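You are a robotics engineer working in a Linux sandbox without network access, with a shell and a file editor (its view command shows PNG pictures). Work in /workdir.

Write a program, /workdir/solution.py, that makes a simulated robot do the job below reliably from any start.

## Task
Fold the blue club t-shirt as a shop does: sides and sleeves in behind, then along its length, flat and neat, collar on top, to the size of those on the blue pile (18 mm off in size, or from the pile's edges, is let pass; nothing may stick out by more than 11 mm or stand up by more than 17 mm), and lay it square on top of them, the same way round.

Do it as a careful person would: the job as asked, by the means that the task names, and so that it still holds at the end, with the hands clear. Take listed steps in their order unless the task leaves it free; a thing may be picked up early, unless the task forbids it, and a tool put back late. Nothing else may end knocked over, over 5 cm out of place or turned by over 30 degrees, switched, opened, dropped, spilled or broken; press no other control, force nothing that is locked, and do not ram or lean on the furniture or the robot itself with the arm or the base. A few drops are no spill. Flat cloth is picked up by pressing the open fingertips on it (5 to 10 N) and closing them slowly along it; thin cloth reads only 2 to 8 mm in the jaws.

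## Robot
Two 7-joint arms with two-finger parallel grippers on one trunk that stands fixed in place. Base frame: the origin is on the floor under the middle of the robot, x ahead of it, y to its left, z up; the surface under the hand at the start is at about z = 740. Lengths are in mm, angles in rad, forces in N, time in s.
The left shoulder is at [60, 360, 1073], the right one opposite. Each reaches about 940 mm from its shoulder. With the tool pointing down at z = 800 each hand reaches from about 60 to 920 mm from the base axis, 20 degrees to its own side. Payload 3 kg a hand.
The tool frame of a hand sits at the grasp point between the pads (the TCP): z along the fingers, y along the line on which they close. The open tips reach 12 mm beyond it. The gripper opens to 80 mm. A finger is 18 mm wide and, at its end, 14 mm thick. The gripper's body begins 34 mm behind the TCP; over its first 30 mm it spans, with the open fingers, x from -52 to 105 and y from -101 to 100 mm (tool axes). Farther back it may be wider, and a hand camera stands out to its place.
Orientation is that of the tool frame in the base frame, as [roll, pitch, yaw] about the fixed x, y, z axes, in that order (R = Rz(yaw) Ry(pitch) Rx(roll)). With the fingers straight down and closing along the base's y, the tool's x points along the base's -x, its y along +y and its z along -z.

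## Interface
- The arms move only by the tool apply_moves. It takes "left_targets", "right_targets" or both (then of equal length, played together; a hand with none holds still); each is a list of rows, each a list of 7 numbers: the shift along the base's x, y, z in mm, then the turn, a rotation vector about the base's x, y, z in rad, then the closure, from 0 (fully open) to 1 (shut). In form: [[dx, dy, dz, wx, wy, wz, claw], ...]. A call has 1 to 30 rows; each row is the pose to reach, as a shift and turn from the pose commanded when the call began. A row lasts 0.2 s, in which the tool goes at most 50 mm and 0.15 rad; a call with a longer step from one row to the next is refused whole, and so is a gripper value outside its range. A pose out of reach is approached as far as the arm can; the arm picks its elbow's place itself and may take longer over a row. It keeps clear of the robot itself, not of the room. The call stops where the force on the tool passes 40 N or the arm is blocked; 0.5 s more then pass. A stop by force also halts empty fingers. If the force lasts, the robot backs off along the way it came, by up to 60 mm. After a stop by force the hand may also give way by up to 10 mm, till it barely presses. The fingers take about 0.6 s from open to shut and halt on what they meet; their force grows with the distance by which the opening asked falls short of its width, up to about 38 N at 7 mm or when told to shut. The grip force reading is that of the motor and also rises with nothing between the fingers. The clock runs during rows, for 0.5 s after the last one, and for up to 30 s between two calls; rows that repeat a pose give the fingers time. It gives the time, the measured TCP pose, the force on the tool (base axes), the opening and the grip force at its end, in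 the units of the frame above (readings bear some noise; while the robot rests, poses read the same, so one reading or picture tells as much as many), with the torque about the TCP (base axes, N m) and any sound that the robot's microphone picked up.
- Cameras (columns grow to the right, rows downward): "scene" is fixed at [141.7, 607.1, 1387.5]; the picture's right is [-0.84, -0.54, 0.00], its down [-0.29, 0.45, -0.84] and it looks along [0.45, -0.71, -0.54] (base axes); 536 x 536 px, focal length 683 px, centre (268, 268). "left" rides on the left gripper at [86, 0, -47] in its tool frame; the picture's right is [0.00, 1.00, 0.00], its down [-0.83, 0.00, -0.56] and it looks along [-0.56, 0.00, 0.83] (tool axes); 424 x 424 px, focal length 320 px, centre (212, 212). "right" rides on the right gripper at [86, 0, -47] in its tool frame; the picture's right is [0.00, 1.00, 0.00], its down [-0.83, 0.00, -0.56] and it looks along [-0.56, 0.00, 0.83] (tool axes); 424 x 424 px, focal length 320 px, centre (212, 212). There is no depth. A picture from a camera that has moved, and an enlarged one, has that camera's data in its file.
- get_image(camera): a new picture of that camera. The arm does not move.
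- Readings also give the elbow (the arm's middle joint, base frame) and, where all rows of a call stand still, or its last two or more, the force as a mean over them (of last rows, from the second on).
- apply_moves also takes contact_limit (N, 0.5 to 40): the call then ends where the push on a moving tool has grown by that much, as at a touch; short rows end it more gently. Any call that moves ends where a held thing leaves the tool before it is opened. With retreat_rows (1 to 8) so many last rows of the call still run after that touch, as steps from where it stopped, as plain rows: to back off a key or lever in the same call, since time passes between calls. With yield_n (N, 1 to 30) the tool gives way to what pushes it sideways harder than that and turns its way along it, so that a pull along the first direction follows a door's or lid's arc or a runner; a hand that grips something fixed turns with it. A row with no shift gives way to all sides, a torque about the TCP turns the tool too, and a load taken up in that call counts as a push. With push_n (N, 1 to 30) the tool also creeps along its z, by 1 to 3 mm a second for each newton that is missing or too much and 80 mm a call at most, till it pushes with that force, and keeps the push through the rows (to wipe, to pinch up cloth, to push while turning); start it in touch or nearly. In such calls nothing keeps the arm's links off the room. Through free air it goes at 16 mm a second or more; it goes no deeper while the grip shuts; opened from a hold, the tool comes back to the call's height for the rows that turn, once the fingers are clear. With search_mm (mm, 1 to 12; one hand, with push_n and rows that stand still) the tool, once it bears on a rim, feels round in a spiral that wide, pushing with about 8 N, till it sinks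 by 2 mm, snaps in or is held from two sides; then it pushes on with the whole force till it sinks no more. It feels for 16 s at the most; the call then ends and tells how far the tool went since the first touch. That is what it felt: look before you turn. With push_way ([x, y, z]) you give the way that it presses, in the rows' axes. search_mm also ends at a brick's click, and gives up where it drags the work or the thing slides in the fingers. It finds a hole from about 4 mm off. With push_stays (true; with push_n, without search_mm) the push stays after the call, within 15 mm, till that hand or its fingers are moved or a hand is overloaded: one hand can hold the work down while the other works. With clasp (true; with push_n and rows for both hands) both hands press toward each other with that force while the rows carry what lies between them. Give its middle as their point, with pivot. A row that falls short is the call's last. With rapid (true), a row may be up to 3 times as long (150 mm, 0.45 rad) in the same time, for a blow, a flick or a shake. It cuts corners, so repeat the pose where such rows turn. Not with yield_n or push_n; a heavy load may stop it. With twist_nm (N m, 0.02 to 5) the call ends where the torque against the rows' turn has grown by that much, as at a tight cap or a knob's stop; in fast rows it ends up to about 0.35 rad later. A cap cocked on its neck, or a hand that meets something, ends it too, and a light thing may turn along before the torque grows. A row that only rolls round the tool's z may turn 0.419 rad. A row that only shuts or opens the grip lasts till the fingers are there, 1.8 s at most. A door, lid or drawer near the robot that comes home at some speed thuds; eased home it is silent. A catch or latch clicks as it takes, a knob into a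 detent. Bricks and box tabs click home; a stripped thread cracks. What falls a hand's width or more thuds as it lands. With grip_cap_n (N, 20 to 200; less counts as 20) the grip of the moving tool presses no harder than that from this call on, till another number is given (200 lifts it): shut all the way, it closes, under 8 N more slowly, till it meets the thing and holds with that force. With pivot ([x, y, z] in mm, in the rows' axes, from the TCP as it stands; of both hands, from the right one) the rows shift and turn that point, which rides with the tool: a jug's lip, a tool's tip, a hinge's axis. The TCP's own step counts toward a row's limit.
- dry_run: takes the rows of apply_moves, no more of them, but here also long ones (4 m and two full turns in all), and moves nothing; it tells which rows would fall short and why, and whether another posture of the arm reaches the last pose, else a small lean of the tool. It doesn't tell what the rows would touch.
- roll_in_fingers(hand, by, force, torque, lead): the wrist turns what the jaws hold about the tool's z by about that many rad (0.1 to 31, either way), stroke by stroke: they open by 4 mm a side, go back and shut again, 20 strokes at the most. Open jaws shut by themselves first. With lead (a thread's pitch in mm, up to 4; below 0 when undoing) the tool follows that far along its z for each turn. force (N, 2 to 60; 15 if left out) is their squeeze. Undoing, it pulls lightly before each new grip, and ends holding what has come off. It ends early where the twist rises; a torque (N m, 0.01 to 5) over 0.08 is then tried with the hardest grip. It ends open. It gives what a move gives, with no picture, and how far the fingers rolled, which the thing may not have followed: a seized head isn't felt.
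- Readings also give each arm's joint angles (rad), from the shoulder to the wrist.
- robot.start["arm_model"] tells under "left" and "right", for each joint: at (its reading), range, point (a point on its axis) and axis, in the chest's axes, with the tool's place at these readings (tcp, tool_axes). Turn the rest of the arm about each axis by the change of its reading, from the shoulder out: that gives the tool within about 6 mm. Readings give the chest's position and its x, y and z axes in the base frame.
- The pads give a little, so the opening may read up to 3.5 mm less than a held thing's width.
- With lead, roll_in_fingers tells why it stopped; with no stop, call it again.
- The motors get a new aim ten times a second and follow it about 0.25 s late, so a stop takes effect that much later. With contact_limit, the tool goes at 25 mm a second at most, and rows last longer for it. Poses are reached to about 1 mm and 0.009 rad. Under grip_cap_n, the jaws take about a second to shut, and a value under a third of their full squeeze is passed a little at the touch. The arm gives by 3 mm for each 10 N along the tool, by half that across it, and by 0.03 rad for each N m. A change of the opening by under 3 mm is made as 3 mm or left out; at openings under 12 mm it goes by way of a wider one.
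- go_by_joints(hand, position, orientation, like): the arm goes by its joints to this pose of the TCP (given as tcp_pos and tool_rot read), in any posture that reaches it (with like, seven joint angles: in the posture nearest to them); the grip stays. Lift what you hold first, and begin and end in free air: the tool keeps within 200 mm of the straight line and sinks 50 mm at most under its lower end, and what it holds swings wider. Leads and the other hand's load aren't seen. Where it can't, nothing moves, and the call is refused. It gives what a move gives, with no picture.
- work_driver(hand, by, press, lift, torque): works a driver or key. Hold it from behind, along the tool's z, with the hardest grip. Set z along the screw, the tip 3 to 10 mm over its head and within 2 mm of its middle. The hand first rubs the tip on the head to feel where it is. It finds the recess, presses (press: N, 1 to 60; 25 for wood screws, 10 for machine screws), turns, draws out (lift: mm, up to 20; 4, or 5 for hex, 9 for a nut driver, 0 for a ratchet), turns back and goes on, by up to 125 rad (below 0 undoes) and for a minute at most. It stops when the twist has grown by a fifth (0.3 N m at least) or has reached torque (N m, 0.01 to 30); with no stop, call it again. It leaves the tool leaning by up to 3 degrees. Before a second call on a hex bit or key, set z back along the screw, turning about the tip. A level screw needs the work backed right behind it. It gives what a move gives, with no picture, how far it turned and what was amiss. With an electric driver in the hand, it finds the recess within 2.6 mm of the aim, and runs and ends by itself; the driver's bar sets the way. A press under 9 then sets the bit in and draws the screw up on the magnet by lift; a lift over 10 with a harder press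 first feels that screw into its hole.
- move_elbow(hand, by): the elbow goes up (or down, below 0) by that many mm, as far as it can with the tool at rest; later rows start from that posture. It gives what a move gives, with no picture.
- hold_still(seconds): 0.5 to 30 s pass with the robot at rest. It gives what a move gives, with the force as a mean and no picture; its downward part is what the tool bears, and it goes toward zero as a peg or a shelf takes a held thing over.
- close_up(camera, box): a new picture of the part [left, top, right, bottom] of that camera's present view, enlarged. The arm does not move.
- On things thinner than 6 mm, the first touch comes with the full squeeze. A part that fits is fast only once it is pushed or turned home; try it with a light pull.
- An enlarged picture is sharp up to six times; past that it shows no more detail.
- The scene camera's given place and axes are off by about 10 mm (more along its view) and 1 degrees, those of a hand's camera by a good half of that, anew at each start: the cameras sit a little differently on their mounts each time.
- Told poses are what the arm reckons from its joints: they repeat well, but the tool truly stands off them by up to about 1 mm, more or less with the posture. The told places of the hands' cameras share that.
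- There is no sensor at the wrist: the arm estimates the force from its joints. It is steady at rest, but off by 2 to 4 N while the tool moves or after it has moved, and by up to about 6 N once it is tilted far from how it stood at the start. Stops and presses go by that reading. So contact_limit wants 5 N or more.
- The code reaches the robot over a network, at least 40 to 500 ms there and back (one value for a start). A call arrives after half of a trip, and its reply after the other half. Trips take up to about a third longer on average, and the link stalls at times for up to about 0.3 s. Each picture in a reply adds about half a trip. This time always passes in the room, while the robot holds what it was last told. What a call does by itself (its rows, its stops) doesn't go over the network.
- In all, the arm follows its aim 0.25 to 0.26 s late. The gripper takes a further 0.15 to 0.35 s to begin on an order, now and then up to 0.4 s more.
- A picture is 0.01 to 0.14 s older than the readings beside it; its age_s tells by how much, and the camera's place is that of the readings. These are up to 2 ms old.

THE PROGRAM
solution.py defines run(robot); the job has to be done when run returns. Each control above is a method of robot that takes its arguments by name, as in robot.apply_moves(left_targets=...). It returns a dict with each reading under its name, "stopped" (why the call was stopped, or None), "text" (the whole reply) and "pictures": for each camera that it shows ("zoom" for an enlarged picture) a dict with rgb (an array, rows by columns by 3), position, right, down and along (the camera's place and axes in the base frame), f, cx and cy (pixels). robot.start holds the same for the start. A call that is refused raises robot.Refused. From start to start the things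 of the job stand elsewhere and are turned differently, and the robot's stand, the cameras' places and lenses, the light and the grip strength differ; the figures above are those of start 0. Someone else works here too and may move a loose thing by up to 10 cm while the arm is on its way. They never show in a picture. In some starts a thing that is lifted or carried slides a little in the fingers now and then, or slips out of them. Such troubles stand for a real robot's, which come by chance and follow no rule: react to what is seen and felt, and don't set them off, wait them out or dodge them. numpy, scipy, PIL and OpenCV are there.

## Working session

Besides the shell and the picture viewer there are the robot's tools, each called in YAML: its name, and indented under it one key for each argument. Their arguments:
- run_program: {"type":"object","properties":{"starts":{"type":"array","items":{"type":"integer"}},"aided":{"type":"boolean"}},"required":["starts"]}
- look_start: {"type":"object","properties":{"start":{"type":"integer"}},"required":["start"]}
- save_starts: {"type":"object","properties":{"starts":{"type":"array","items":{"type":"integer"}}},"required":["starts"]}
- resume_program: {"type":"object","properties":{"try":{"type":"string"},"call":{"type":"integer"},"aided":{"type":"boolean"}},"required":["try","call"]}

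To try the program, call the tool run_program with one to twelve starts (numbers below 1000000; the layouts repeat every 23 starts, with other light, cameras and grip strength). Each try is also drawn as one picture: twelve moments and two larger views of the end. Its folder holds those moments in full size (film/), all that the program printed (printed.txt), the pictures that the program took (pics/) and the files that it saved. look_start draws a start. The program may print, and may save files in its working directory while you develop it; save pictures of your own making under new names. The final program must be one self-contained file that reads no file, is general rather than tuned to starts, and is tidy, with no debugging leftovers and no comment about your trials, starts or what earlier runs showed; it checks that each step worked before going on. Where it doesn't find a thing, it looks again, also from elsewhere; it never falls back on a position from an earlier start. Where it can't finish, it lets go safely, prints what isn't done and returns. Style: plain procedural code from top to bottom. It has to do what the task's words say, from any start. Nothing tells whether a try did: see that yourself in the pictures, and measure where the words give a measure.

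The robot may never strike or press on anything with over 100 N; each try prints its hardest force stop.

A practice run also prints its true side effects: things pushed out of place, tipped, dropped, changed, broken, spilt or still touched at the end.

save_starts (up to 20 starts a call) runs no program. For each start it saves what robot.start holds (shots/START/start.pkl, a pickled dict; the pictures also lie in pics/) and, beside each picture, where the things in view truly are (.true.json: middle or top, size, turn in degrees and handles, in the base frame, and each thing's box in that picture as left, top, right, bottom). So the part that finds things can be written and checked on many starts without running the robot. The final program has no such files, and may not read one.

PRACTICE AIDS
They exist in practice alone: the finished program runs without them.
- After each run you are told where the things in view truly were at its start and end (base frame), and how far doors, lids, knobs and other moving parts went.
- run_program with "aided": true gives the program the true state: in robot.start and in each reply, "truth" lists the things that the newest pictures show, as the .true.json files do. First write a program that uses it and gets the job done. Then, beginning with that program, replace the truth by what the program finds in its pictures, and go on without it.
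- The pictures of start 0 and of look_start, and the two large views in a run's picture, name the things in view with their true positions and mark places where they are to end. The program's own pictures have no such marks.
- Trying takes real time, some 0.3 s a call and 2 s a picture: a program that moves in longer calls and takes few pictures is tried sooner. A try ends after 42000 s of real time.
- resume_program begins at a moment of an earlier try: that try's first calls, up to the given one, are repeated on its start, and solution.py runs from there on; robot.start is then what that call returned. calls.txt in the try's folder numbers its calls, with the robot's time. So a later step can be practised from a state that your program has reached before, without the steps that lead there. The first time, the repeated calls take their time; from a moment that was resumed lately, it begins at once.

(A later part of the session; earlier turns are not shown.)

```bash
cd /workdir; cat solution.py
```

```text
"""Fold a spread t-shirt as a shop does and lay it on the pile.

Both hands fold the two sides in behind. The right hand slides the pile to where both hands reach it, they fold
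the shirt along its length onto it, and the right hand slides the pile back to its place.

A hand's pose is seven numbers: x, y, z, the yaw of the jaws in degrees, the way the fingers lean
(a level vector, in degrees) and the closure. On a shirt, u runs from the hem to the collar and v to the left of u.
"""
import cv2
import numpy as np
from scipy.interpolate import CubicHermiteSpline
from scipy.optimize import least_squares
from scipy.spatial import cKDTree
from scipy.spatial.transform import Rotation as Rot

# The robot
SIDE = {'left': 1, 'right': -1}
SHOULDER = {'left': np.array([60.0, 360.0]), 'right': np.array([60.0, -360.0])}
SHOULDER_Z = 1073.0
REACH = 825.0                   # level distance from a shoulder up to which a hand holds the shirt up
DOWN = Rot.from_matrix(np.diag([-1.0, 1.0, -1.0]))
CAMERA_AT = np.array([86.0, 0.0, -47.0])
CAMERA_TILT = 34.0

# The work place
TABLE = 740.0
PILE_TOP = TABLE + 41
TOUCH = TABLE + 15              # height of the TCP when the tips press on one layer of cloth
LOOK_AHEAD = (540.0, 30.0)      # where the search for the shirt begins
LOOK_RIGHT = (620.0, -450.0)    # and that for the pile
STRIP_Y, STRIP_YAW = 140.0, 7.0  # where the shirt is to lie once its sides are in
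STATION_Y = -130.0              # where the pile takes the shirt

# The shirts
SHIRT_AREA = (75000, 300000)
FOLDED_AREA = (25000, 90000)
TAPER = 4.5                     # degrees by which a side of a folded shirt flares toward the collar
SPRING = 10.0                   # a fold comes out this much wider than the lines that are pinched
CREASE_AHEAD = 4.5              # the crease lies this far from the middle toward the collar
SPINE_INSET = 24.0              # the pinched crease is set down this far inside the pile's edge

# Pinching: the opening to begin with, and the least thickness that the jaws must then hold
SIDE_OPENING, CREASE_OPENING = 38.0, 54.0
ONE_PLY, FRONT_AND_BACK, BODY_AND_SIDE = 2.5, 3.7, 6.0
PAD_GIVE = 0.04                 # mm for each N of grip
ATTEMPTS = 4

POSE = {}
READING = {}
LAST_SURVEY = {}
MOUNT_ERROR = {'left': np.zeros(6), 'right': np.zeros(6)}


class Trouble(Exception):
    """A step did not work and could not be made good."""


# ---------------------------------------------------------------- geometry

def axes(yaw):
    """Unit vectors along a heading (degrees) and to the left of it."""
    a = np.radians(yaw)
    return np.array([np.cos(a), np.sin(a)]), np.array([-np.sin(a), np.cos(a)])


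def heading(direction):
    return float(np.degrees(np.arctan2(direction[1], direction[0])))


def spot(origin, yaw, along, across):
    u, v = axes(yaw)
    return origin + along * u + across * v


def leaning(lean):
    return Rot.from_rotvec(np.radians([lean[1], -lean[0], 0.0]))


def rotation(hand_pose):
    return leaning(hand_pose[4:6]) * Rot.from_euler('z', hand_pose[3], degrees=True) * DOWN


# ---------------------------------------------------------------- moving

def take_readings(reply):
    READING.update(reply)
    for hand, side in SIDE.items():
        turn = Rot.from_euler('xyz', reply[hand + '_tool_rot'])
        fingers = turn.apply([0, 0, 1])
        lean = fingers[:2] * np.degrees(np.arccos(np.clip(-fingers[2], -1, 1))) / max(np.hypot(*fingers[:2]), 1e-9)
        yaw = heading((leaning(lean).inv() * turn).apply([-1, 0, 0]))
        yaw = (yaw + 65 * side + 180) % 360 - 180 - 65 * side
        closure = POSE[hand][6] if hand in POSE else 1 - reply[hand + '_gripper_width'] / 80
        POSE[hand] = np.array([*reply[hand + '_tcp_pos'], yaw, *lean, closure])


def pose(hand, xy=None, z=None, yaw=None, lean=None, opening=None):
    """The hand's present pose with some parts of it changed."""
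    new = POSE[hand].copy()
    for part, value in ((slice(0, 2), xy), (2, z), (3, yaw), (slice(4, 6), lean)):
        if value is not None:
            new[part] = value
    if opening is not None:
        new[6] = 1 - opening / 80
    return new


def raised(poses, height):
    return {hand: goal + [0, 0, height, 0, 0, 0, 0] for hand, goal in poses.items()}


def move(robot, ways, step=48.0, **options):
    """Play a list of poses for each hand together; tell whether the last ones were reached."""
    hands = list(ways)
    marks = np.array([[POSE[hand], *ways[hand]] for hand in hands]).swapaxes(0, 1)
    rows = []
    for a, b in zip(marks, marks[1:]):
        turn = np.abs(b - a)[:, 3] + np.linalg.norm((b - a)[:, 4:6], axis=1)
        count = int(max(np.linalg.norm((b - a)[:, :3], axis=1).max() / step, turn.max() / 8)) + 1
        rows += [a + (b - a) * k / count for k in range(1, count + 1)]
    before = marks[0]
    for first in range(0, len(rows), 30):
        part = rows[first:first + 30]
        targets = {hand + '_targets': [[*(row[i, :3] - before[i, :3]).tolist(),
                                        *(rotation(row[i]) * rotation(before[i]).inv()).as_rotvec().tolist(),
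                                        float(np.clip(row[i, 6], 0, 1))] for row in part]
                   for i, hand in enumerate(hands)}
        before = part[-1]
        for i, hand in enumerate(hands):
            POSE[hand][6] = before[i, 6]
        try:
            take_readings(robot.apply_moves(**targets, **options))
        except robot.Refused:
            take_readings(robot.hold_still(seconds=0.5))
            return False
        missed = max(np.linalg.norm(POSE[hand][:3] - before[i, :3]) for i, hand in enumerate(hands))
        if READING['stopped'] or missed > 15:
            return False
    return True


def move_both(robot, poses, step=48.0, **options):
    return move(robot, {hand: [both[hand] for both in poses] for hand in SIDE}, step, **options)


def upright_joints(hand, goal):
    """Rough joint angles for a pose, with the elbow straight above the line from the shoulder to the wrist."""
    wrist = goal[:3] - 210 * rotation(goal).apply([0, 0, 1])
    out = wrist[:2] - SHOULDER[hand]
    bearing = np.radians(heading(out))
    level, rise = np.linalg.norm(out) - 88, wrist[2] - SHOULDER_Z
    bend = np.arccos(np.clip((level ** 2 + rise ** 2 - 327 ** 2 - 393 ** 2) / (2 * 327 * 393), -1, 1))
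    upper = np.arctan2(level, rise) - 0.55 * bend - 0.25
    return [-SIDE[hand] * bearing, upper, 0.0, bend + 0.47, 0.0, 1.2, SIDE[hand] * (np.radians(goal[3]) - bearing)]


def travel(robot, hand, goal):
    """Go through free air to a pose, by the joints if that can be done, so that the arm keeps a good posture."""
    if np.abs(goal - POSE[hand])[:6].max() > 3:
        try:
            take_readings(robot.go_by_joints(hand=hand, position=goal[:3].tolist(), like=upright_joints(hand, goal),
                                             orientation=rotation(goal).as_euler('xyz').tolist()))
        except robot.Refused:
            move(robot, {hand: [pose(hand, z=max(POSE[hand][2], goal[2]))]})
    return np.abs((goal - POSE[hand]) * [1, 1, 1, 3, 3, 3, 80]).max() < 3 or move(robot, {hand: [goal]})


def meet(robot, goals):
    """Bring both hands to their poses, the last of the way together."""
    apart = goals['left'][:2] - goals['right'][:2]
    apart *= max(0.0, 140 / np.linalg.norm(apart) - 0.5)
    if any(np.linalg.norm(POSE[hand][:3] - goals[hand][:3]) > 120 for hand in SIDE):
        for hand in sorted(SIDE, key=lambda h: SIDE[h] * POSE[h][1]):
            travel(robot, hand, goals[hand] + np.r_[SIDE[hand] * apart, np.zeros(5)])
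    return move_both(robot, [goals])


def park(robot, hand):
    """Take a hand out of the way."""
    place = (420, 560 * SIDE[hand])
    if np.linalg.norm(POSE[hand][:2] - place) > 20:
        travel(robot, hand, pose(hand, place, TABLE + 320, np.clip(POSE[hand][3], -90, 90), (0, 0), 80))


# ---------------------------------------------------------------- seeing

def blueness(rgb):
    """About 1 on the blue cloth and 0 on all that is grey, white or warm in colour."""
    rgb = cv2.GaussianBlur(rgb.astype(np.float32), (0, 0), 0.6) + 10
    tint = np.log(rgb[..., 2] / rgb[..., 0])
    blue = tint[tint > 0.25]
    level = np.median(blue) if blue.size > 500 else 0.55
    return np.clip(1 + (tint - level) / 0.7, 0, 1).astype(np.float32)


def picture(robot, hand):
    pic = dict(robot.get_image(camera=hand)['pictures'][hand], hand=hand)
    pic['blue'] = blueness(pic['rgb'])
    return pic


def look_down(robot, hand, xy, height, yaw, tilt=CAMERA_TILT):
    """Take a picture with a hand's camera at some height over a place, the other hand out of the way."""
    goal = pose(hand, yaw=yaw, lean=-tilt * axes(yaw)[0], opening=80)
    goal[:3] = [*xy, TABLE + height] - rotation(goal).apply(CAMERA_AT)
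    park(robot, 'left' if hand == 'right' else 'right')
    travel(robot, hand, goal)
    return picture(robot, hand)


def in_sight(pic, margin):
    """1 where a picture shows the room, 0 near its rim and behind the open fingers."""
    h, w = pic['rgb'].shape[:2]
    seen = np.zeros((h, w), np.float32)
    seen[1:-1, 1:-1] = 1
    seen[int(0.73 * h):, :int(0.24 * w)] = 0
    seen[int(0.73 * h):, int(0.76 * w):] = 0
    return cv2.erode(seen, np.ones((2 * margin + 1,) * 2))


def grid(centre, half, step):
    steps = np.arange(-half, half + step, step)
    return np.dstack(np.meshgrid(centre[0] + steps, centre[1] + steps, indexing='ij'))


def sample(pic, image, xy, z):
    """The values that an image has at the points xy of the level plane z."""
    error = MOUNT_ERROR[pic['hand']]
    told = np.column_stack([pic['right'], pic['down'], pic['along']])
    place, frame = pic['position'] + told @ error[3:], told @ Rot.from_rotvec(error[:3]).as_matrix()
    p = (np.dstack([xy, np.full(xy.shape[:2], z)]) - place) @ frame
    px = (p[..., :2] / np.maximum(p[..., 2:], 1.0) * pic['f'] + [pic['cx'] - 0.5, pic['cy'] - 0.5]).astype(np.float32)
    return cv2.remap(image, px[..., 0], px[..., 1], cv2.INTER_LINEAR)


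def patch(pic, xy, z, near, area):
    """Filled mask, over the points xy, of the blue patch of some size that lies nearest to a place."""
    step = xy[1, 0, 0] - xy[0, 0, 0]
    mask = (sample(pic, pic['blue'], xy, z) > 0.5).astype(np.uint8)
    found = [c for c in cv2.findContours(mask, cv2.RETR_EXTERNAL, cv2.CHAIN_APPROX_NONE)[0]
             if area[0] < cv2.contourArea(c) * step ** 2 < area[1]]
    mask[:] = 0
    if found:
        at = tuple(map(float, (near - xy[0, 0])[::-1] / step))
        cv2.drawContours(mask, [max(found, key=lambda c: cv2.pointPolygonTest(c, at, True))], -1, 1, -1)
    return mask


def outline(pic, near, z, area):
    """Points round the blue thing nearest to a place (None if there is none), and whether all of it shows."""
    xy = grid(near, 520, 1)
    mask = patch(pic, xy, z, near, area)
    if not mask.any():
        return None, False
    blur = int(round(1.5 * (pic['position'][2] - z) / pic['f']))
    mask = cv2.dilate(mask, cv2.getStructuringElement(cv2.MORPH_ELLIPSE, (2 * blur + 1,) * 2))
    rim = mask > cv2.erode(mask, np.ones((3, 3)))
    return xy[rim], bool(sample(pic, in_sight(pic, 1), xy, z)[rim].min() > 0.5)


def middle_of(points):
    return (points.min(0) + points.max(0)) / 2


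def survey(robot, hand, near, z, height, area, what):
    """Outline of a blue thing, seen whole from straight above; looks round about where it isn't found."""
    yaw = -180 if hand == 'left' else -90
    around = [(0, 0), (0, -150), (0, 150), (-120, 0), (120, 0)]
    at = np.array(near, float)
    for _ in range(8):
        pic = look_down(robot, hand, spot(at, yaw, 0.1 * height, 0), height, yaw)
        points, whole = outline(pic, at, z, area)
        if points is None:
            around = around[1:] + around[:1]
            at = np.array(near, float) + around[0]
        elif whole and np.linalg.norm(middle_of(points) - at) < 0.15 * height:
            LAST_SURVEY.update(points=points, z=z)
            return points
        else:
            height += 0 if whole else 20
            at = middle_of(points)
    raise Trouble(f'the {what} was not found')


def still_there(robot, hand):
    """Whether the thing surveyed last has stayed in its place, by the stretch of its edge that a hand now sees."""
    pic, points, z = picture(robot, hand), LAST_SURVEY['points'], LAST_SURVEY['z']
    sight = in_sight(pic, 8)
    sight[int(0.7 * len(sight)):] = 0
    expected = points[sample(pic, sight, points[None], z)[0] > 0.5]
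    if len(expected) < 50:
        return True
    seen = outline(pic, expected.mean(0), z, (2000, np.inf))[0]
    return seen is not None and np.percentile(cKDTree(seen).query(expected)[0], 75) < 30


def calibrate(robot, hand, centre):
    """Find the mounting error of a hand's camera that makes three views of the spread shirt agree."""
    side = SIDE[hand]
    y = side * max(side * centre[1], 30)
    xy = grid(centre, 330, 3)
    scale = np.array([0.01] * 3 + [6.0] * 3)
    trust = np.array([1.5, 1.5, 8.0, 1.5, 1.5, 1.0])

    def misfit(x):
        MOUNT_ERROR[hand] = x * scale
        views = [sample(p, image, xy, TABLE + 2) for p, image in zip(pics, images)]
        pairs = [(views[i] - views[j])[seen[i] & seen[j]] for i in range(3) for j in range(i)]
        return np.concatenate(pairs + [trust * x])

    def slopes(x):
        return np.column_stack([(misfit(x + d) - misfit(x - d)) / 0.2 for d in 0.1 * np.eye(6)])

    for _ in range(2):
        pics = [look_down(robot, hand, (430, y + 60 * side), 520, 0, 28),
                look_down(robot, hand, (centre[0], y + 120 * side), 390, -90 * side, 25),
                look_down(robot, hand, (centre[0] - 60, y), 580, -180 * side)]
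        images = [cv2.GaussianBlur(p['blue'], (0, 0), 2.8 * p['f'] / (p['position'][2] - TABLE)) for p in pics]
        shirt = cv2.dilate(patch(pics[-1], xy, TABLE, centre, (15000, np.inf)), np.ones((13, 13))) > 0
        seen = [shirt & (sample(p, in_sight(p, 10), xy, TABLE) > 0.99) for p in pics]
        fit = least_squares(misfit, np.zeros(6), slopes, max_nfev=15).x
        plausible = np.abs(fit).max() < 5.5
        MOUNT_ERROR[hand] = fit * scale * plausible
        if plausible:
            return


def profile(points, origin, yaw, stations):
    """How far an outline reaches along a heading at each of some offsets to the left of the origin."""
    u, v = axes(yaw)
    along, across = (points - origin) @ u, (points - origin) @ v
    return np.array([along[np.abs(across - s) < 1.5].max(initial=-1e3) for s in stations])


def edge(points, origin, yaw, start, end):
    """Distance from the origin and outward heading of the straight edge that lies toward a heading."""
    stations = np.arange(start, end, 4.0)
    reach = profile(points, origin, yaw, stations)
    i, j = np.triu_indices(len(stations), len(stations) // 3)
    slope = np.median((reach[j] - reach[i]) / (stations[j] - stations[i]))
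    return np.median(reach - slope * stations), yaw - np.degrees(np.arctan(slope))


def spread_pose(points):
< truncated lines 345-353 >
...nts, hem, yaw - 90, 20, 240)
        hem = spot(hem, yaw, 0, (left - right) / 2)
        yaw = (left_yaw + right_yaw) / 2
    return hem, yaw, ((points - hem) @ axes(yaw)[0]).max()


def box_pose(points, yaw):
    """Middle, heading, width and length of a folded piece whose heading is roughly known."""
    middle = middle_of(points)
    for _ in range(3):
        along = (points - middle) @ axes(yaw)[0]
        middle = spot(middle, yaw, (along.max() + along.min()) / 2, 0)
        span = 0.35 * np.ptp(along)
        left, left_yaw = edge(points, middle, yaw + 90, -span, span)
        right, right_yaw = edge(points, middle, yaw - 90, -span, span)
        middle = spot(middle, yaw, 0, (left - right) / 2)
        yaw = (left_yaw + right_yaw) / 2
    return middle, yaw, left + right, np.ptp(along)


# ---------------------------------------------------------------- holding cloth

def thinnest_grip():
    return min(READING[hand + '_gripper_width'] + PAD_GIVE * READING[hand + '_gripper_force'] for hand in SIDE)


def release(robot, opening):
    """Open both hands where they are and lift them off the cloth."""
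    move(robot, {hand: [pose(hand, opening=opening), pose(hand, z=POSE[hand][2] + 3, opening=opening)]
                 for hand in SIDE})
    move_both(robot, [raised(POSE, 40), raised(POSE, 110)], 36)


def pick_up(robot, poses, force, least, attempt):
    """Pinch the cloth with both hands and lift it a little; tell whether both hold at least so much of it.

    The last attempt makes do with any hold.
    """
    least = least if attempt + 1 < ATTEMPTS else ONE_PLY
    if not meet(robot, raised(poses, 110)):
        raise Trouble('the hands could not reach the shirt')
    if not (all(still_there(robot, hand) for hand in SIDE) and move_both(robot, [raised(poses, 20)])):
        move_both(robot, [raised(poses, 110)])
        return False
    move_both(robot, [raised(poses, 2)], 10, contact_limit=6)
    pinch = {hand: [pose(hand)] * 3 + [pose(hand, opening=0)] for hand in SIDE}
    shut = move(robot, pinch, push_n=force, push_way=[0, 0, -1])
    if shut and thinnest_grip() > least:
        if move_both(robot, [{hand: pose(hand, z=TOUCH + 24) for hand in SIDE}], 30) and thinnest_grip() > 0.85 * least:
            return True
        move_both(robot, [{hand: pose(hand, z=TOUCH + 6) for hand in SIDE}], 20)
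    release(robot, 80 * (1 - poses['left'][6]))
    return False


# ---------------------------------------------------------------- folding the sides

def lean_for(hand, xy, yaw):
    """A lean along the fingers' width that brings a far place within reach."""
    out = xy - SHOULDER[hand]
    way = axes(yaw)[0]
    return way * np.sign(way @ out) * np.clip(0.35 * (np.linalg.norm(out) - 775), 0, 18)


def fold_side(robot, line, goal, side, attempt):
    """Lift the shirt by a fold line, let the side hang, and lay the line down at the goal with the side behind.

    Tells whether the cloth could be picked up.
    """
    yaw = heading(line['left'] - line['right'])
    u, v = axes(yaw)
    out = side * v
    inward = np.clip(215 - min((goal[hand] - line[hand]) @ out for hand in SIDE), 20, 175)
    turn = heading(goal['left'] - goal['right']) - yaw
    yaws = {'left': yaw - 180, 'right': yaw}
    grips = {hand: pose(hand, xy, TOUCH, yaws[hand], lean_for(hand, xy, yaws[hand]), SIDE_OPENING + 6 * attempt)
             for hand, xy in line.items()}
    if not pick_up(robot, grips, 7, FRONT_AND_BACK, attempt):
        return False
    up, down = {}, {}
    for hand, xy in line.items():
        taut = 2 * SIDE[hand] * u
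        top, end, end_yaw = xy + taut - inward * out, goal[hand] + taut, yaws[hand] + turn
        up[hand] = [pose(hand, xy + taut - 0.1 * inward * out, TOUCH + 32), pose(hand, top, TOUCH + 190)]
        down[hand] = [pose(hand, top + 165 * out, TOUCH + 14),
                      pose(hand, end, TOUCH + 6, end_yaw, lean_for(hand, end, end_yaw))]
    move(robot, up, 30)
    move(robot, down, 25)
    release(robot, 22)
    return True


def fold_left(robot, near, width):
    """Fold the left side behind, drawing the shirt to where it leaves room for the pile; tell hem, heading, length."""
    for attempt in range(ATTEMPTS):
        hem, yaw, length = spread_pose(survey(robot, 'left', near, TABLE + 2, 600, SHIRT_AREA, 'shirt'))
        marks = {'left': (length - 47, width / 2 - 2), 'right': (14, width / 2)}
        line = {hand: spot(hem, yaw, *mark) for hand, mark in marks.items()}
        for y in np.arange(STRIP_Y, STRIP_Y + 400, 5):
            goal_hem = np.array([np.clip(hem[0], 280, 310), y])
            goal = {hand: spot(goal_hem, STRIP_YAW, *mark) for hand, mark in marks.items()}
            if all(d[1] > max(40, 1.2 * abs(d[0])) for d in (goal[hand] - line[hand] for hand in SIDE)):
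                break
        if fold_side(robot, line, goal, 1, attempt):
            return goal_hem, STRIP_YAW, length
    raise Trouble('the left side could not be picked up')


def fold_right(robot, hem, yaw, length, width):
    """Fold the right side behind, at the given width from the left edge; tell middle and heading."""
    for attempt in range(ATTEMPTS):
        points = survey(robot, 'left', spot(hem, yaw, length / 2, -80), TABLE + 6, 560, SHIRT_AREA, 'shirt')
        yaw = edge(points, hem, yaw + 90, -length + 60, -10)[1] - 90
        hem = spot(hem, yaw, -edge(points, hem, yaw + 180, -90, 90)[0], 0)
        hem = spot(hem, yaw, 0, edge(points, hem, yaw + 90, -length + 60, -10)[0] - width / 2)
        if ((points - hem) @ axes(yaw)[1]).max() > width / 2 + 30:
            raise Trouble('the left side did not go in behind')
        line = {'left': spot(hem, yaw, length - 47, 2 - width / 2), 'right': spot(hem, yaw, 14, 2 - width / 2)}
        if fold_side(robot, line, {hand: spot(xy, yaw, 0, -3) for hand, xy in line.items()}, -1, attempt):
            return spot(hem, yaw, length / 2, 0), yaw
    raise Trouble('the right side could not be picked up')


def find_strip(robot, near, yaw, width):
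    """Middle, heading, width and length of the shirt with both its sides folded in."""
    points = survey(robot, 'left', near, TABLE + 8, 540, SHIRT_AREA, 'shirt')
    strip = box_pose(points, yaw)
    if np.ptp(points @ axes(strip[1])[1]) > width + 45:
        raise Trouble('the right side did not go in behind')
    return strip


# ---------------------------------------------------------------- moving the pile

def find_pile(robot, near, yaw, top=PILE_TOP - 9):
    """Middle, heading, width and length of the pile."""
    return box_pose(survey(robot, 'right', near, top, 450, FOLDED_AREA, 'pile'), yaw)


def runway(yaw):
    """The direction in which the pile slides to the left: square to its left side, by which it is pushed back."""
    return axes(yaw + TAPER)[1]


def shove(robot, pile, goal, goal_yaw):
    """Steer the pile sideways along a smooth curve, the open fingers of the right hand low against a side of it.

    From the left the hand leans back, to keep clear of a shirt on top. From the right it leans a little forward and
    pushes the first bit higher up, to keep clear of what stands beside the pile. Tells roughly where the pile got to.
    """
    middle, yaw, wide, _ = pile
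    span = np.linalg.norm(goal - middle)
    side = -np.sign((goal - middle) @ runway(yaw))
    lean, tips, clear, first, low = (28, 7, 30, 16, 16) if side > 0 else (-7, 14, 11, 26, 17)
    curve = CubicHermiteSpline([0, span], [middle, goal], [-side * runway(a) for a in (yaw, goal_yaw)])
    off_middle = -side * np.clip(210 * (goal_yaw - yaw) / span, -25, 25)

    def at(gone, gap, height):
        facing = heading(-side * curve(gone, 1)) - 90 - TAPER
        jaws = facing + side * (90 + TAPER)
        xy = spot(curve(gone), facing, off_middle, side * (wide / 2 + tips + gap))
        return pose('right', xy, TABLE + height, jaws, -lean * axes(jaws)[0], 80)

    park(robot, 'left')
    if not (travel(robot, 'right', at(0, clear, 160)) and still_there(robot, 'right')):
        return middle, yaw
    if move(robot, {'right': [at(0, clear, 70)]}):
        move(robot, {'right': [at(0, clear, first + 10)]}, 10, contact_limit=10)
        if POSE['right'][2] < TABLE + first + 13:
            move(robot, {'right': [at(0, clear, first)]}, 2.6, contact_limit=10)
    if POSE['right'][2] < TABLE + first + 3:
        nudge = min(26, span)
        way = [at(0, 0, first), at(nudge, 0, first)]
        if first > low:
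            way += [at(nudge, 5, first), at(nudge, 5, low)]
        way += [at(gone, 0, low) for gone in np.linspace(nudge, span, int(span / 20) + 2)]
        while way and move(robot, {'right': way[:4]}, 30, contact_limit=25):
            way = way[4:]
        move(robot, {'right': [pose('right', spot(POSE['right'][:2], POSE['right'][3], clear - 4, 0))]}, 30)
    move(robot, {'right': [pose('right', z=TABLE + 160)]}, 36)
    jaws = POSE['right'][3]
    return spot(POSE['right'][:2], jaws, -wide / 2 - tips - clear, 0), jaws - side * (90 + TAPER)


def slide_pile(robot, pile, goal, goal_yaw, top):
    """Bring the pile, whose outline is at the height top, to a goal and tell where it then lies."""
    for _ in range(5):
        short = (goal - pile[0]) @ runway(pile[1])
        if abs(short) < 12:
            break
        aim = (goal, goal_yaw) if abs(short) > 120 else (pile[0] + short * runway(pile[1]), pile[1])
        pile = (*find_pile(robot, *shove(robot, pile, *aim), top)[:2], *pile[2:])
    return pile


def left_reach(middle, yaw):
    """How far the left hand has to reach out to hang the shirt over the far edge of a pile."""
    return np.linalg.norm(spot(middle, yaw, 150, 43) - SHOULDER['left'])


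def station_for(pile):
    """A place and heading within reach of both hands to which an even curve brings the pile."""
    middle, yaw = pile[:2]
    for turn in range(0, 40, 2):
        way = runway(yaw + turn / 2)
        station = middle + way * (STATION_Y - middle[1]) / way[1]
        if left_reach(station, yaw + turn) < REACH:
            break
    return station, yaw + turn


# ---------------------------------------------------------------- folding onto the pile

def back_to_back(xy, z, yaw, tilt=0.0, opening=0, apart=86):
    """Poses of both hands on a line across the shirt, leaning apart so that the grippers clear each other."""
    u, v = axes(yaw)
    return {hand: pose(hand, xy + side * apart / 2 * v, z, yaw - 90 * side, tilt * u - side * 17 * v, opening)
            for hand, side in SIDE.items()}


def part_hands(robot, yaw):
    move_both(robot, [{hand: pose(hand, spot(POSE[hand][:2], yaw, 0, side * 60)) for hand, side in SIDE.items()}])


def lay_on_pile(robot, crease, crease_yaw, length, pile):
    """Lift the strip by its crease till both halves hang, and lay them on the pile from its far edge on."""
    middle, yaw, _, long = pile
    top, drop, slide, tilt = PILE_TOP + TOUCH - TABLE, length / 2 - 18, 20, 20
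    spine = spot(middle, yaw, SPINE_INSET - long / 2, 0)
    touch = spot(spine, yaw, drop + slide + 10, 0)
    move_both(robot, [back_to_back(crease, TOUCH + 35, crease_yaw),
                      back_to_back(crease, TOUCH + 0.75 * drop, crease_yaw),
                      back_to_back(crease, top + drop + 35, crease_yaw, tilt / 2)], 30)
    move_both(robot, [back_to_back(touch, top + drop + 35, yaw, tilt)], 30)
    take_readings(robot.hold_still(seconds=1.0))
    way = [back_to_back(touch, top + drop + 15, yaw, tilt)]
    for angle in (10, 30, 50, 70):
        xy = spot(touch, yaw, -drop * np.sin(np.radians(angle)) - slide * angle / 90, 0)
        way.append(back_to_back(xy, top + 0.95 * drop * np.cos(np.radians(angle)) + 8, yaw, tilt * (1 - angle / 70)))
    end = back_to_back(spine, top + 16, yaw)
    if not move_both(robot, way + [end], 25):
        move_both(robot, [end], 25)
    release(robot, 30)
    part_hands(robot, yaw)


def fold_onto_pile(robot, strip, pile):
    """Pinch the body and both folded-in sides half way along the strip, and fold it there onto the pile."""
    for attempt in range(ATTEMPTS):
        middle, yaw, _, length = strip = find_strip(robot, *strip[:3])
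        crease = spot(middle, yaw, CREASE_AHEAD, 0)
        grips = back_to_back(crease, TOUCH, yaw, opening=CREASE_OPENING + 3 * attempt, apart=84)
        if pick_up(robot, grips, 9, BODY_AND_SIDE, attempt):
            lay_on_pile(robot, crease, yaw, length, pile)
            return
        part_hands(robot, yaw)
    raise Trouble('the shirt could not be picked up by its middle')


def press_edges(robot, pile):
    """Press both side edges flat near the crease, where they spring up."""
    middle, yaw, wide, long = pile
    presses = [{hand: pose(hand, spot(middle, yaw, inset - long / 2, side * (wide / 2 - 21)), PILE_TOP + 24,
                           yaw - 90 * side, -side * 8 * axes(yaw)[1], 20) for hand, side in SIDE.items()}
               for inset in (16, 56, 96)]
    if meet(robot, raised(presses[0], 115)):
        move_both(robot, [raised(press, height) for press in presses for height in (45, 12, 0, 0, 45)], 30)
    move_both(robot, [raised(POSE, 70)])


def overhang(robot, pile):
    """How far the shirt on top reaches beyond the edges that the bare pile had."""
    middle, yaw, wide, long = pile
    points = survey(robot, 'right', middle, PILE_TOP + 12, 400, FOLDED_AREA, 'pile')
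    along, across = ((points - middle) @ np.column_stack(axes(yaw))).T
    return max(np.abs(along).max() - long / 2, (np.abs(across) - np.tan(np.radians(TAPER)) * along).max() - wide / 2)


# ---------------------------------------------------------------- the job

def do_job(robot):
    shirt = middle_of(survey(robot, 'left', LOOK_AHEAD, TABLE + 2, 600, SHIRT_AREA, 'shirt'))
    calibrate(robot, 'right', shirt)
    home = find_pile(robot, LOOK_RIGHT, 0)
    calibrate(robot, 'left', shirt)
    width = home[2] - SPRING

    hem, yaw, length = fold_left(robot, shirt, width)
    middle, yaw = fold_right(robot, hem, yaw, length, width)
    strip = find_strip(robot, middle, yaw, width)

    home = find_pile(robot, *home[:2])
    pile = slide_pile(robot, home, *station_for(home), PILE_TOP - 9)
    try:
        if left_reach(*pile[:2]) > REACH + 25:
            raise Trouble('the pile could not be brought within reach of both hands')
        fold_onto_pile(robot, strip, pile)
        press_edges(robot, pile)
        beyond = overhang(robot, pile)
        if beyond > 25:
            print(f'Not done: the shirt lies about {beyond:.0f} mm beyond an edge of the pile.')
    except Trouble as why:
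        print(f'Not done: {why}.')
        pile = find_pile(robot, *pile[:2])
    pile = slide_pile(robot, pile, *home[:2], PILE_TOP + 12)
    if np.linalg.norm(pile[0] - home[0]) > 30:
        raise Trouble('the pile is not back in its place')


def run(robot):
    take_readings(robot.start)
    try:
        do_job(robot)
    except Trouble as why:
        print(f'Not done: {why}.')
    for hand in SIDE:
        park(robot, hand)
```

```bash
cd /workdir; cat runs/025_start508/calls.txt | cut -c1-220 | sed -n 95,175p; cat dev/judge.py; cat dev/hooks.py; cat dev/mk.py
```

```text
95 194.8 s apply_moves
96 197.6 s apply_moves
97 202.0 s apply_moves
98 203.7 s hold_still
99 208.7 s apply_moves
100 210.9 s apply_moves
101 212.3 s apply_moves
102 213.4 s apply_moves
103 214.9 s apply_moves
104 220.6 s apply_moves
105 221.7 s apply_moves
106 224.6 s go_by_joints
107 226.7 s apply_moves
108 231.9 s go_by_joints
109 233.3 s apply_moves
110 233.5 s get_image
111 237.8 s go_by_joints
112 238.0 s get_image
113 239.2 s apply_moves
114 241.7 s apply_moves
115 243.1 s apply_moves
116 247.0 s apply_moves
117 250.6 s apply_moves
118 254.1 s apply_moves
119 257.7 s apply_moves
120 260.5 s apply_moves
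121 262.1 s apply_moves
122 263.8 s apply_moves
123 268.8 s go_by_joints
124 268.9 s get_image
125 271.2 s go_by_joints
126 271.3 s get_image
127 272.7 s apply_moves
128 274.7 s apply_moves
129 276.4 s apply_moves
130 278.6 s apply_moves
131 279.6 s apply_moves
132 280.4 s apply_moves
133 281.9 s apply_moves
134 284.0 s go_by_joints
135 284.1 s get_image
136 287.3 s go_by_joints
import sys,glob,json,numpy as np,cv2,importlib.util
from PIL import Image
from sheet import topview,tile,runs
spec=importlib.util.spec_from_file_location('sol','/workdir/dev/main_final.py'); S=importlib.util.module_from_spec(spec); spec.loader.exec_module(S)
def load(j):
    p={k:np.array(v) if isinstance(v,list) else v for k,v in json.load(open(j)).items()}
    p['rgb']=np.array(Image.open(j[:-4]+'png').convert('RGB')); p['hand']='right'; p['blue']=S.blueness(p['rgb']); return p
def foot(p,z): return (p['position']+(z-p['position'][2])/p['along'][2]*p['along'])[:2]
A=[];B=[];C=[]
for d in runs(int(sys.argv[1])):
    P=[load(j) for j in sorted(glob.glob(d+'/pics/*_right.json'))[1:]]
    it=iter(P[:3]*2); S.look_down=lambda *a,**k: next(it); S.MOUNT_ERROR['right']=np.zeros(6)
    c=S.middle_of(S.outline(P[2],foot(P[2],742),742,(15000,1e9))[0]); S.calibrate(None,'right',c)
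    for p in P: p['err']=S.MOUNT_ERROR['right']
    k=[i for i,p in enumerate(P) if p['along'][2]<-0.99 and 1130<p['position'][2]<1172 and i>3]
    if not k: print(d,'no overhang picture'); continue
    over=P[k[-1]]; before=[p for p in P[:k[0]] if p['along'][2]<-0.99 and 1180<p['position'][2]<1235][-1]
    home=S.box_pose(S.outline(P[3],foot(P[3],772),772,S.FOLDED_AREA)[0],0)
    m,yaw,w,l=S.box_pose(S.outline(before,foot(before,772),772,S.FOLDED_AREA)[0],10); m=S.spot(m,yaw,3,2)
    pts=S.outline(over,m,797,S.FOLDED_AREA)[0]; b=S.box_pose(pts,yaw)
    u,v=((pts-m)@np.column_stack(S.axes(yaw))).T
    print(d[-3:],f'size {np.ptp(v):.0f}x{np.ptp(u):.0f} (pile 215x244) edges: crease {-u.min()-122:+.0f} collar {u.max()-122:+.0f} left {v.max()-107.5:+.0f} right {-v.min()-107.5:+.0f} turn {b[1]-yaw:+.1f} hover looks {sum(p["position"][2]<990 for p in P)}',open(d+'/printed.txt').read().strip())
    im=topview(over,m,yaw,797,(150,135)).copy(); cv2.rectangle(im,(28,28),(242,272),(255,0,0),1); A.append((im,d[-3:]))
    near=P[k[-1]+1]; B.append((cv2.resize(near['rgb'],(270,270),interpolation=cv2.INTER_AREA),''))
o=[]
for i in range(0,len(A),6):
    pad=[(A[0][0]*0,'')]*(6-len(A[i:i+6])); o+=A[i:i+6]+pad+B[i:i+6]+pad
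tile(o,6)


import pickle, time
TRUTH = {}
DEV = {'n': 0, 't0': time.time()}


def log(*a):
    with open('log.txt', 'a') as f, np.printoptions(precision=1, suppress=True, linewidth=200):
        print(*[round(x, 1) if isinstance(x, float) else x for x in a], file=f)


def keep(pic, name):
    DEV['n'] += 1
    d = {k: v for k, v in pic.items() if k != 'blue'}
    d['err'] = MOUNT_ERROR.get(pic.get('hand'), np.zeros(6)).copy()
    pickle.dump(d, open(f"{DEV['n']:02d}_{name}.pkl", 'wb'))


def side_view(robot, name):
    keep(robot.get_image(camera='scene')['pictures']['scene'], name + 'S')


def show(tag):
    for t in READING.get('truth') or []:
        TRUTH[t['name'], round(t['centre'][2] / 10) if 'folded' in t['name'] else 0] = t
    t = TRUTH.get(('blue club t-shirt', 0), {})
    hands = ' '.join(f"{h[0].upper()}{np.round(POSE[h][:4]).astype(int).tolist()} w{READING[h + '_gripper_width']}/{READING[h + '_gripper_force']} Fz{READING[h + '_force'][2]}" for h in SIDE if POSE[h][2] < 1000)
    log(f"[{tag}] t={READING['time']} real={time.time() - DEV['t0']:.0f}", hands, *(['top', t.get('top_z'), 'c', [int(x) for x in t.get('centre', [])], 'neck', [int(x) for x in t.get('neck', [])], [[int(x) for x in c] for c in t.get('own_corners', [])]] if t else []))


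def report(tag, points, middle, yaw, wide, long):
    show(tag)
    st = np.linspace(-long / 2 + 8, long / 2 - 35, 9)
    log('  ', tag, middle, yaw, wide, long, 'L', profile(points, middle, yaw + 90, -st).round(), 'R', profile(points, middle, yaw - 90, st).round())


def dev_start(robot):
    k = int(round(10 * robot.start['right_tcp_pos'][0] + 10 * robot.start['left_tcp_pos'][1])) % len(VARIANTS)
    globals().update(VARIANTS[k])
    log(VARIANTS[k])
    show('start')


def stereo(robot, hand, c, yaw, lift, name):
    for du, dv in ((0, 0), (0, 45), (45, 10), (0, -35), (-45, -10)):
        keep(look_down(robot, hand, spot(spot(c, yaw, du, dv), -90, 30, 0), lift + 330, -90), name)


def piles():
    return [([int(x) for x in t['centre']], t['yaw'] + 90) for k, t in sorted(TRUTH.items(), reverse=True) if 'folded' in t['name']]
import sys, py_compile
main = open('/workdir/dev/main.py').read()
if sys.argv[1] == 'final':
    text = ''.join(l for l in main.splitlines(True) if '#DEV' not in l)
else:
    text = main + open('/workdir/dev/hooks.py').read() + '\n' + open(sys.argv[1]).read()
open('/workdir/solution.py', 'w').write(text)
py_compile.compile('/workdir/solution.py', doraise=True)
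```

View /workdir/runs/025_start508/film.png

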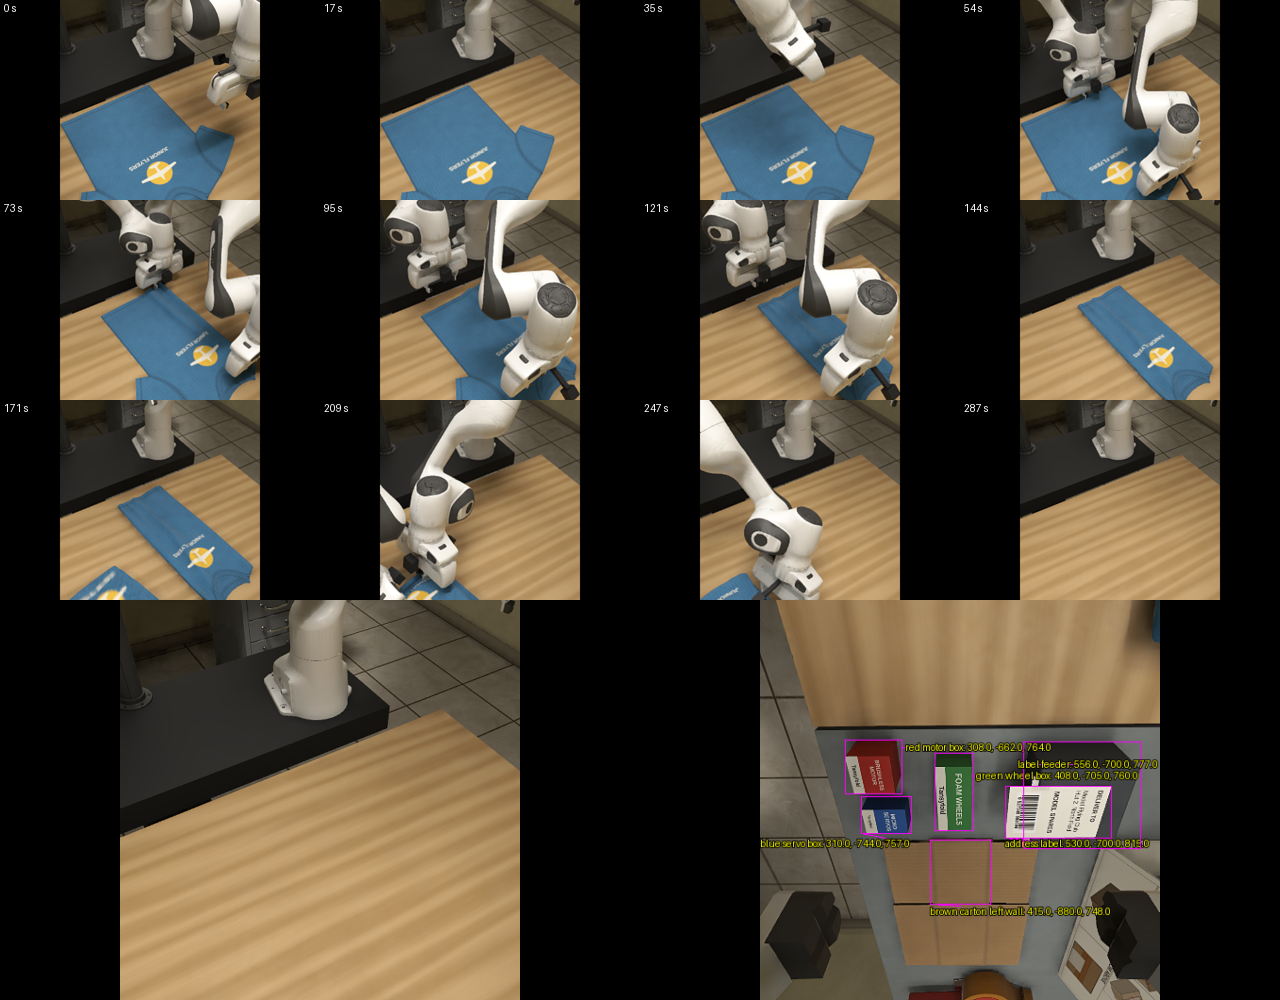

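```bash
cd /workdir/runs/025_start508/pics; python - <<'E'
from PIL import Image, ImageDraw
names=['057_left','083_left','109_left','116_left','117_right','105_right','140_right','142_right','168_right']
W=424
im=Image.new('RGB',(W*3,W*3))
for i,n in enumerate(names):
    p=Image.open(n+'.png').convert('RGB').resize((W,W)); ImageDraw.Draw(p).text((4,4),n,fill=(255,255,0))
    im.paste(p,(W*(i%3),W*(i//3)))
im.save('/tmp/a.png')
E
cat ../calls.txt | awk '{printf "%s:%s:%s ", $1,$2,$4}'
```

```text
1:1.6:go_by_joints 2:5.6:go_by_joints 3:5.8:get_image 4:8.4:go_by_joints 5:10.8:go_by_joints 6:11.0:get_image 7:13.7:go_by_joints 8:13.8:get_image 9:16.6:go_by_joints 10:16.7:get_image 11:22.5:go_by_joints 12:22.7:get_image 13:24.5:go_by_joints 14:24.6:get_image 15:27.6:go_by_joints 16:31.8:go_by_joints 17:32.0:get_image 18:34.6:go_by_joints 19:34.7:get_image 20:37.5:go_by_joints 21:37.7:get_image 22:39.3:go_by_joints 23:39.5:get_image 24:42.6:go_by_joints 25:43.9:apply_moves 26:48.5:go_by_joints 27:49.8:apply_moves 28:50.7:apply_moves 29:50.8:get_image 30:51.2:get_image 31:52.6:apply_moves 32:54.0:apply_moves 33:60.2:apply_moves 34:61.2:apply_moves 35:63.5:apply_moves 36:66.9:apply_moves 37:72.8:apply_moves 38:75.3:apply_moves 39:79.3:go_by_joints 40:80.7:apply_moves 41:83.5:go_by_joints 42:85.8:apply_moves 43:85.9:get_image 44:89.2:go_by_joints 45:90.5:apply_moves 46:94.8:go_by_joints 47:96.4:apply_moves 48:97.2:apply_moves 49:97.4:get_image 50:97.7:get_image 51:99.1:apply_moves 52:100.5:apply_moves 53:106.8:apply_moves 54:107.8:apply_moves 55:110.3:apply_moves 56:113.5:apply_moves 57:119.4:apply_moves 58:120.8:apply_moves 59:125.1:go_by_joints 60:126.6:apply_moves 61:130.0:go_by_joints 62:131.4:apply_moves 63:131.5:get_image 64:133.8:go_by_joints 65:137.1:go_by_joints 66:137.2:get_image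 67:139.6:go_by_joints 68:139.8:get_image 69:141.0:apply_moves 70:143.0:apply_moves 71:144.5:apply_moves 72:147.2:apply_moves 73:150.2:apply_moves 74:153.7:apply_moves 75:157.2:apply_moves 76:160.8:apply_moves 77:162.2:apply_moves 78:163.0:apply_moves 79:164.4:apply_moves 80:166.3:go_by_joints 81:166.4:get_image 82:168.7:go_by_joints 83:171.1:go_by_joints 84:171.3:get_image 85:173.8:go_by_joints 86:175.2:apply_moves 87:179.3:go_by_joints 88:180.7:apply_moves 89:183.9:apply_moves 90:184.1:get_image 91:184.4:get_image 92:185.8:apply_moves 93:187.5:apply_moves 94:193.8:apply_moves 95:194.8:apply_moves 96:197.6:apply_moves 97:202.0:apply_moves 98:203.7:hold_still 99:208.7:apply_moves 100:210.9:apply_moves 101:212.3:apply_moves 102:213.4:apply_moves 103:214.9:apply_moves 104:220.6:apply_moves 105:221.7:apply_moves 106:224.6:go_by_joints 107:226.7:apply_moves 108:231.9:go_by_joints 109:233.3:apply_moves 110:233.5:get_image 111:237.8:go_by_joints 112:238.0:get_image 113:239.2:apply_moves 114:241.7:apply_moves 115:243.1:apply_moves 116:247.0:apply_moves 117:250.6:apply_moves 118:254.1:apply_moves 119:257.7:apply_moves 120:260.5:apply_moves 121:262.1:apply_moves 122:263.8:apply_moves 123:268.8:go_by_joints 124:268.9:get_image 125:271.2:go_by_joints 126:271.3:get_image 127:272.7:apply_moves 128:274.7:apply_moves 129:276.4:apply_moves 130:278.6:apply_moves 131:279.6:apply_moves 132:280.4:apply_moves 133:281.9:apply_moves 134:284.0:go_by_joints 135:284.1:get_image 136:287.3:go_by_joints 
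```

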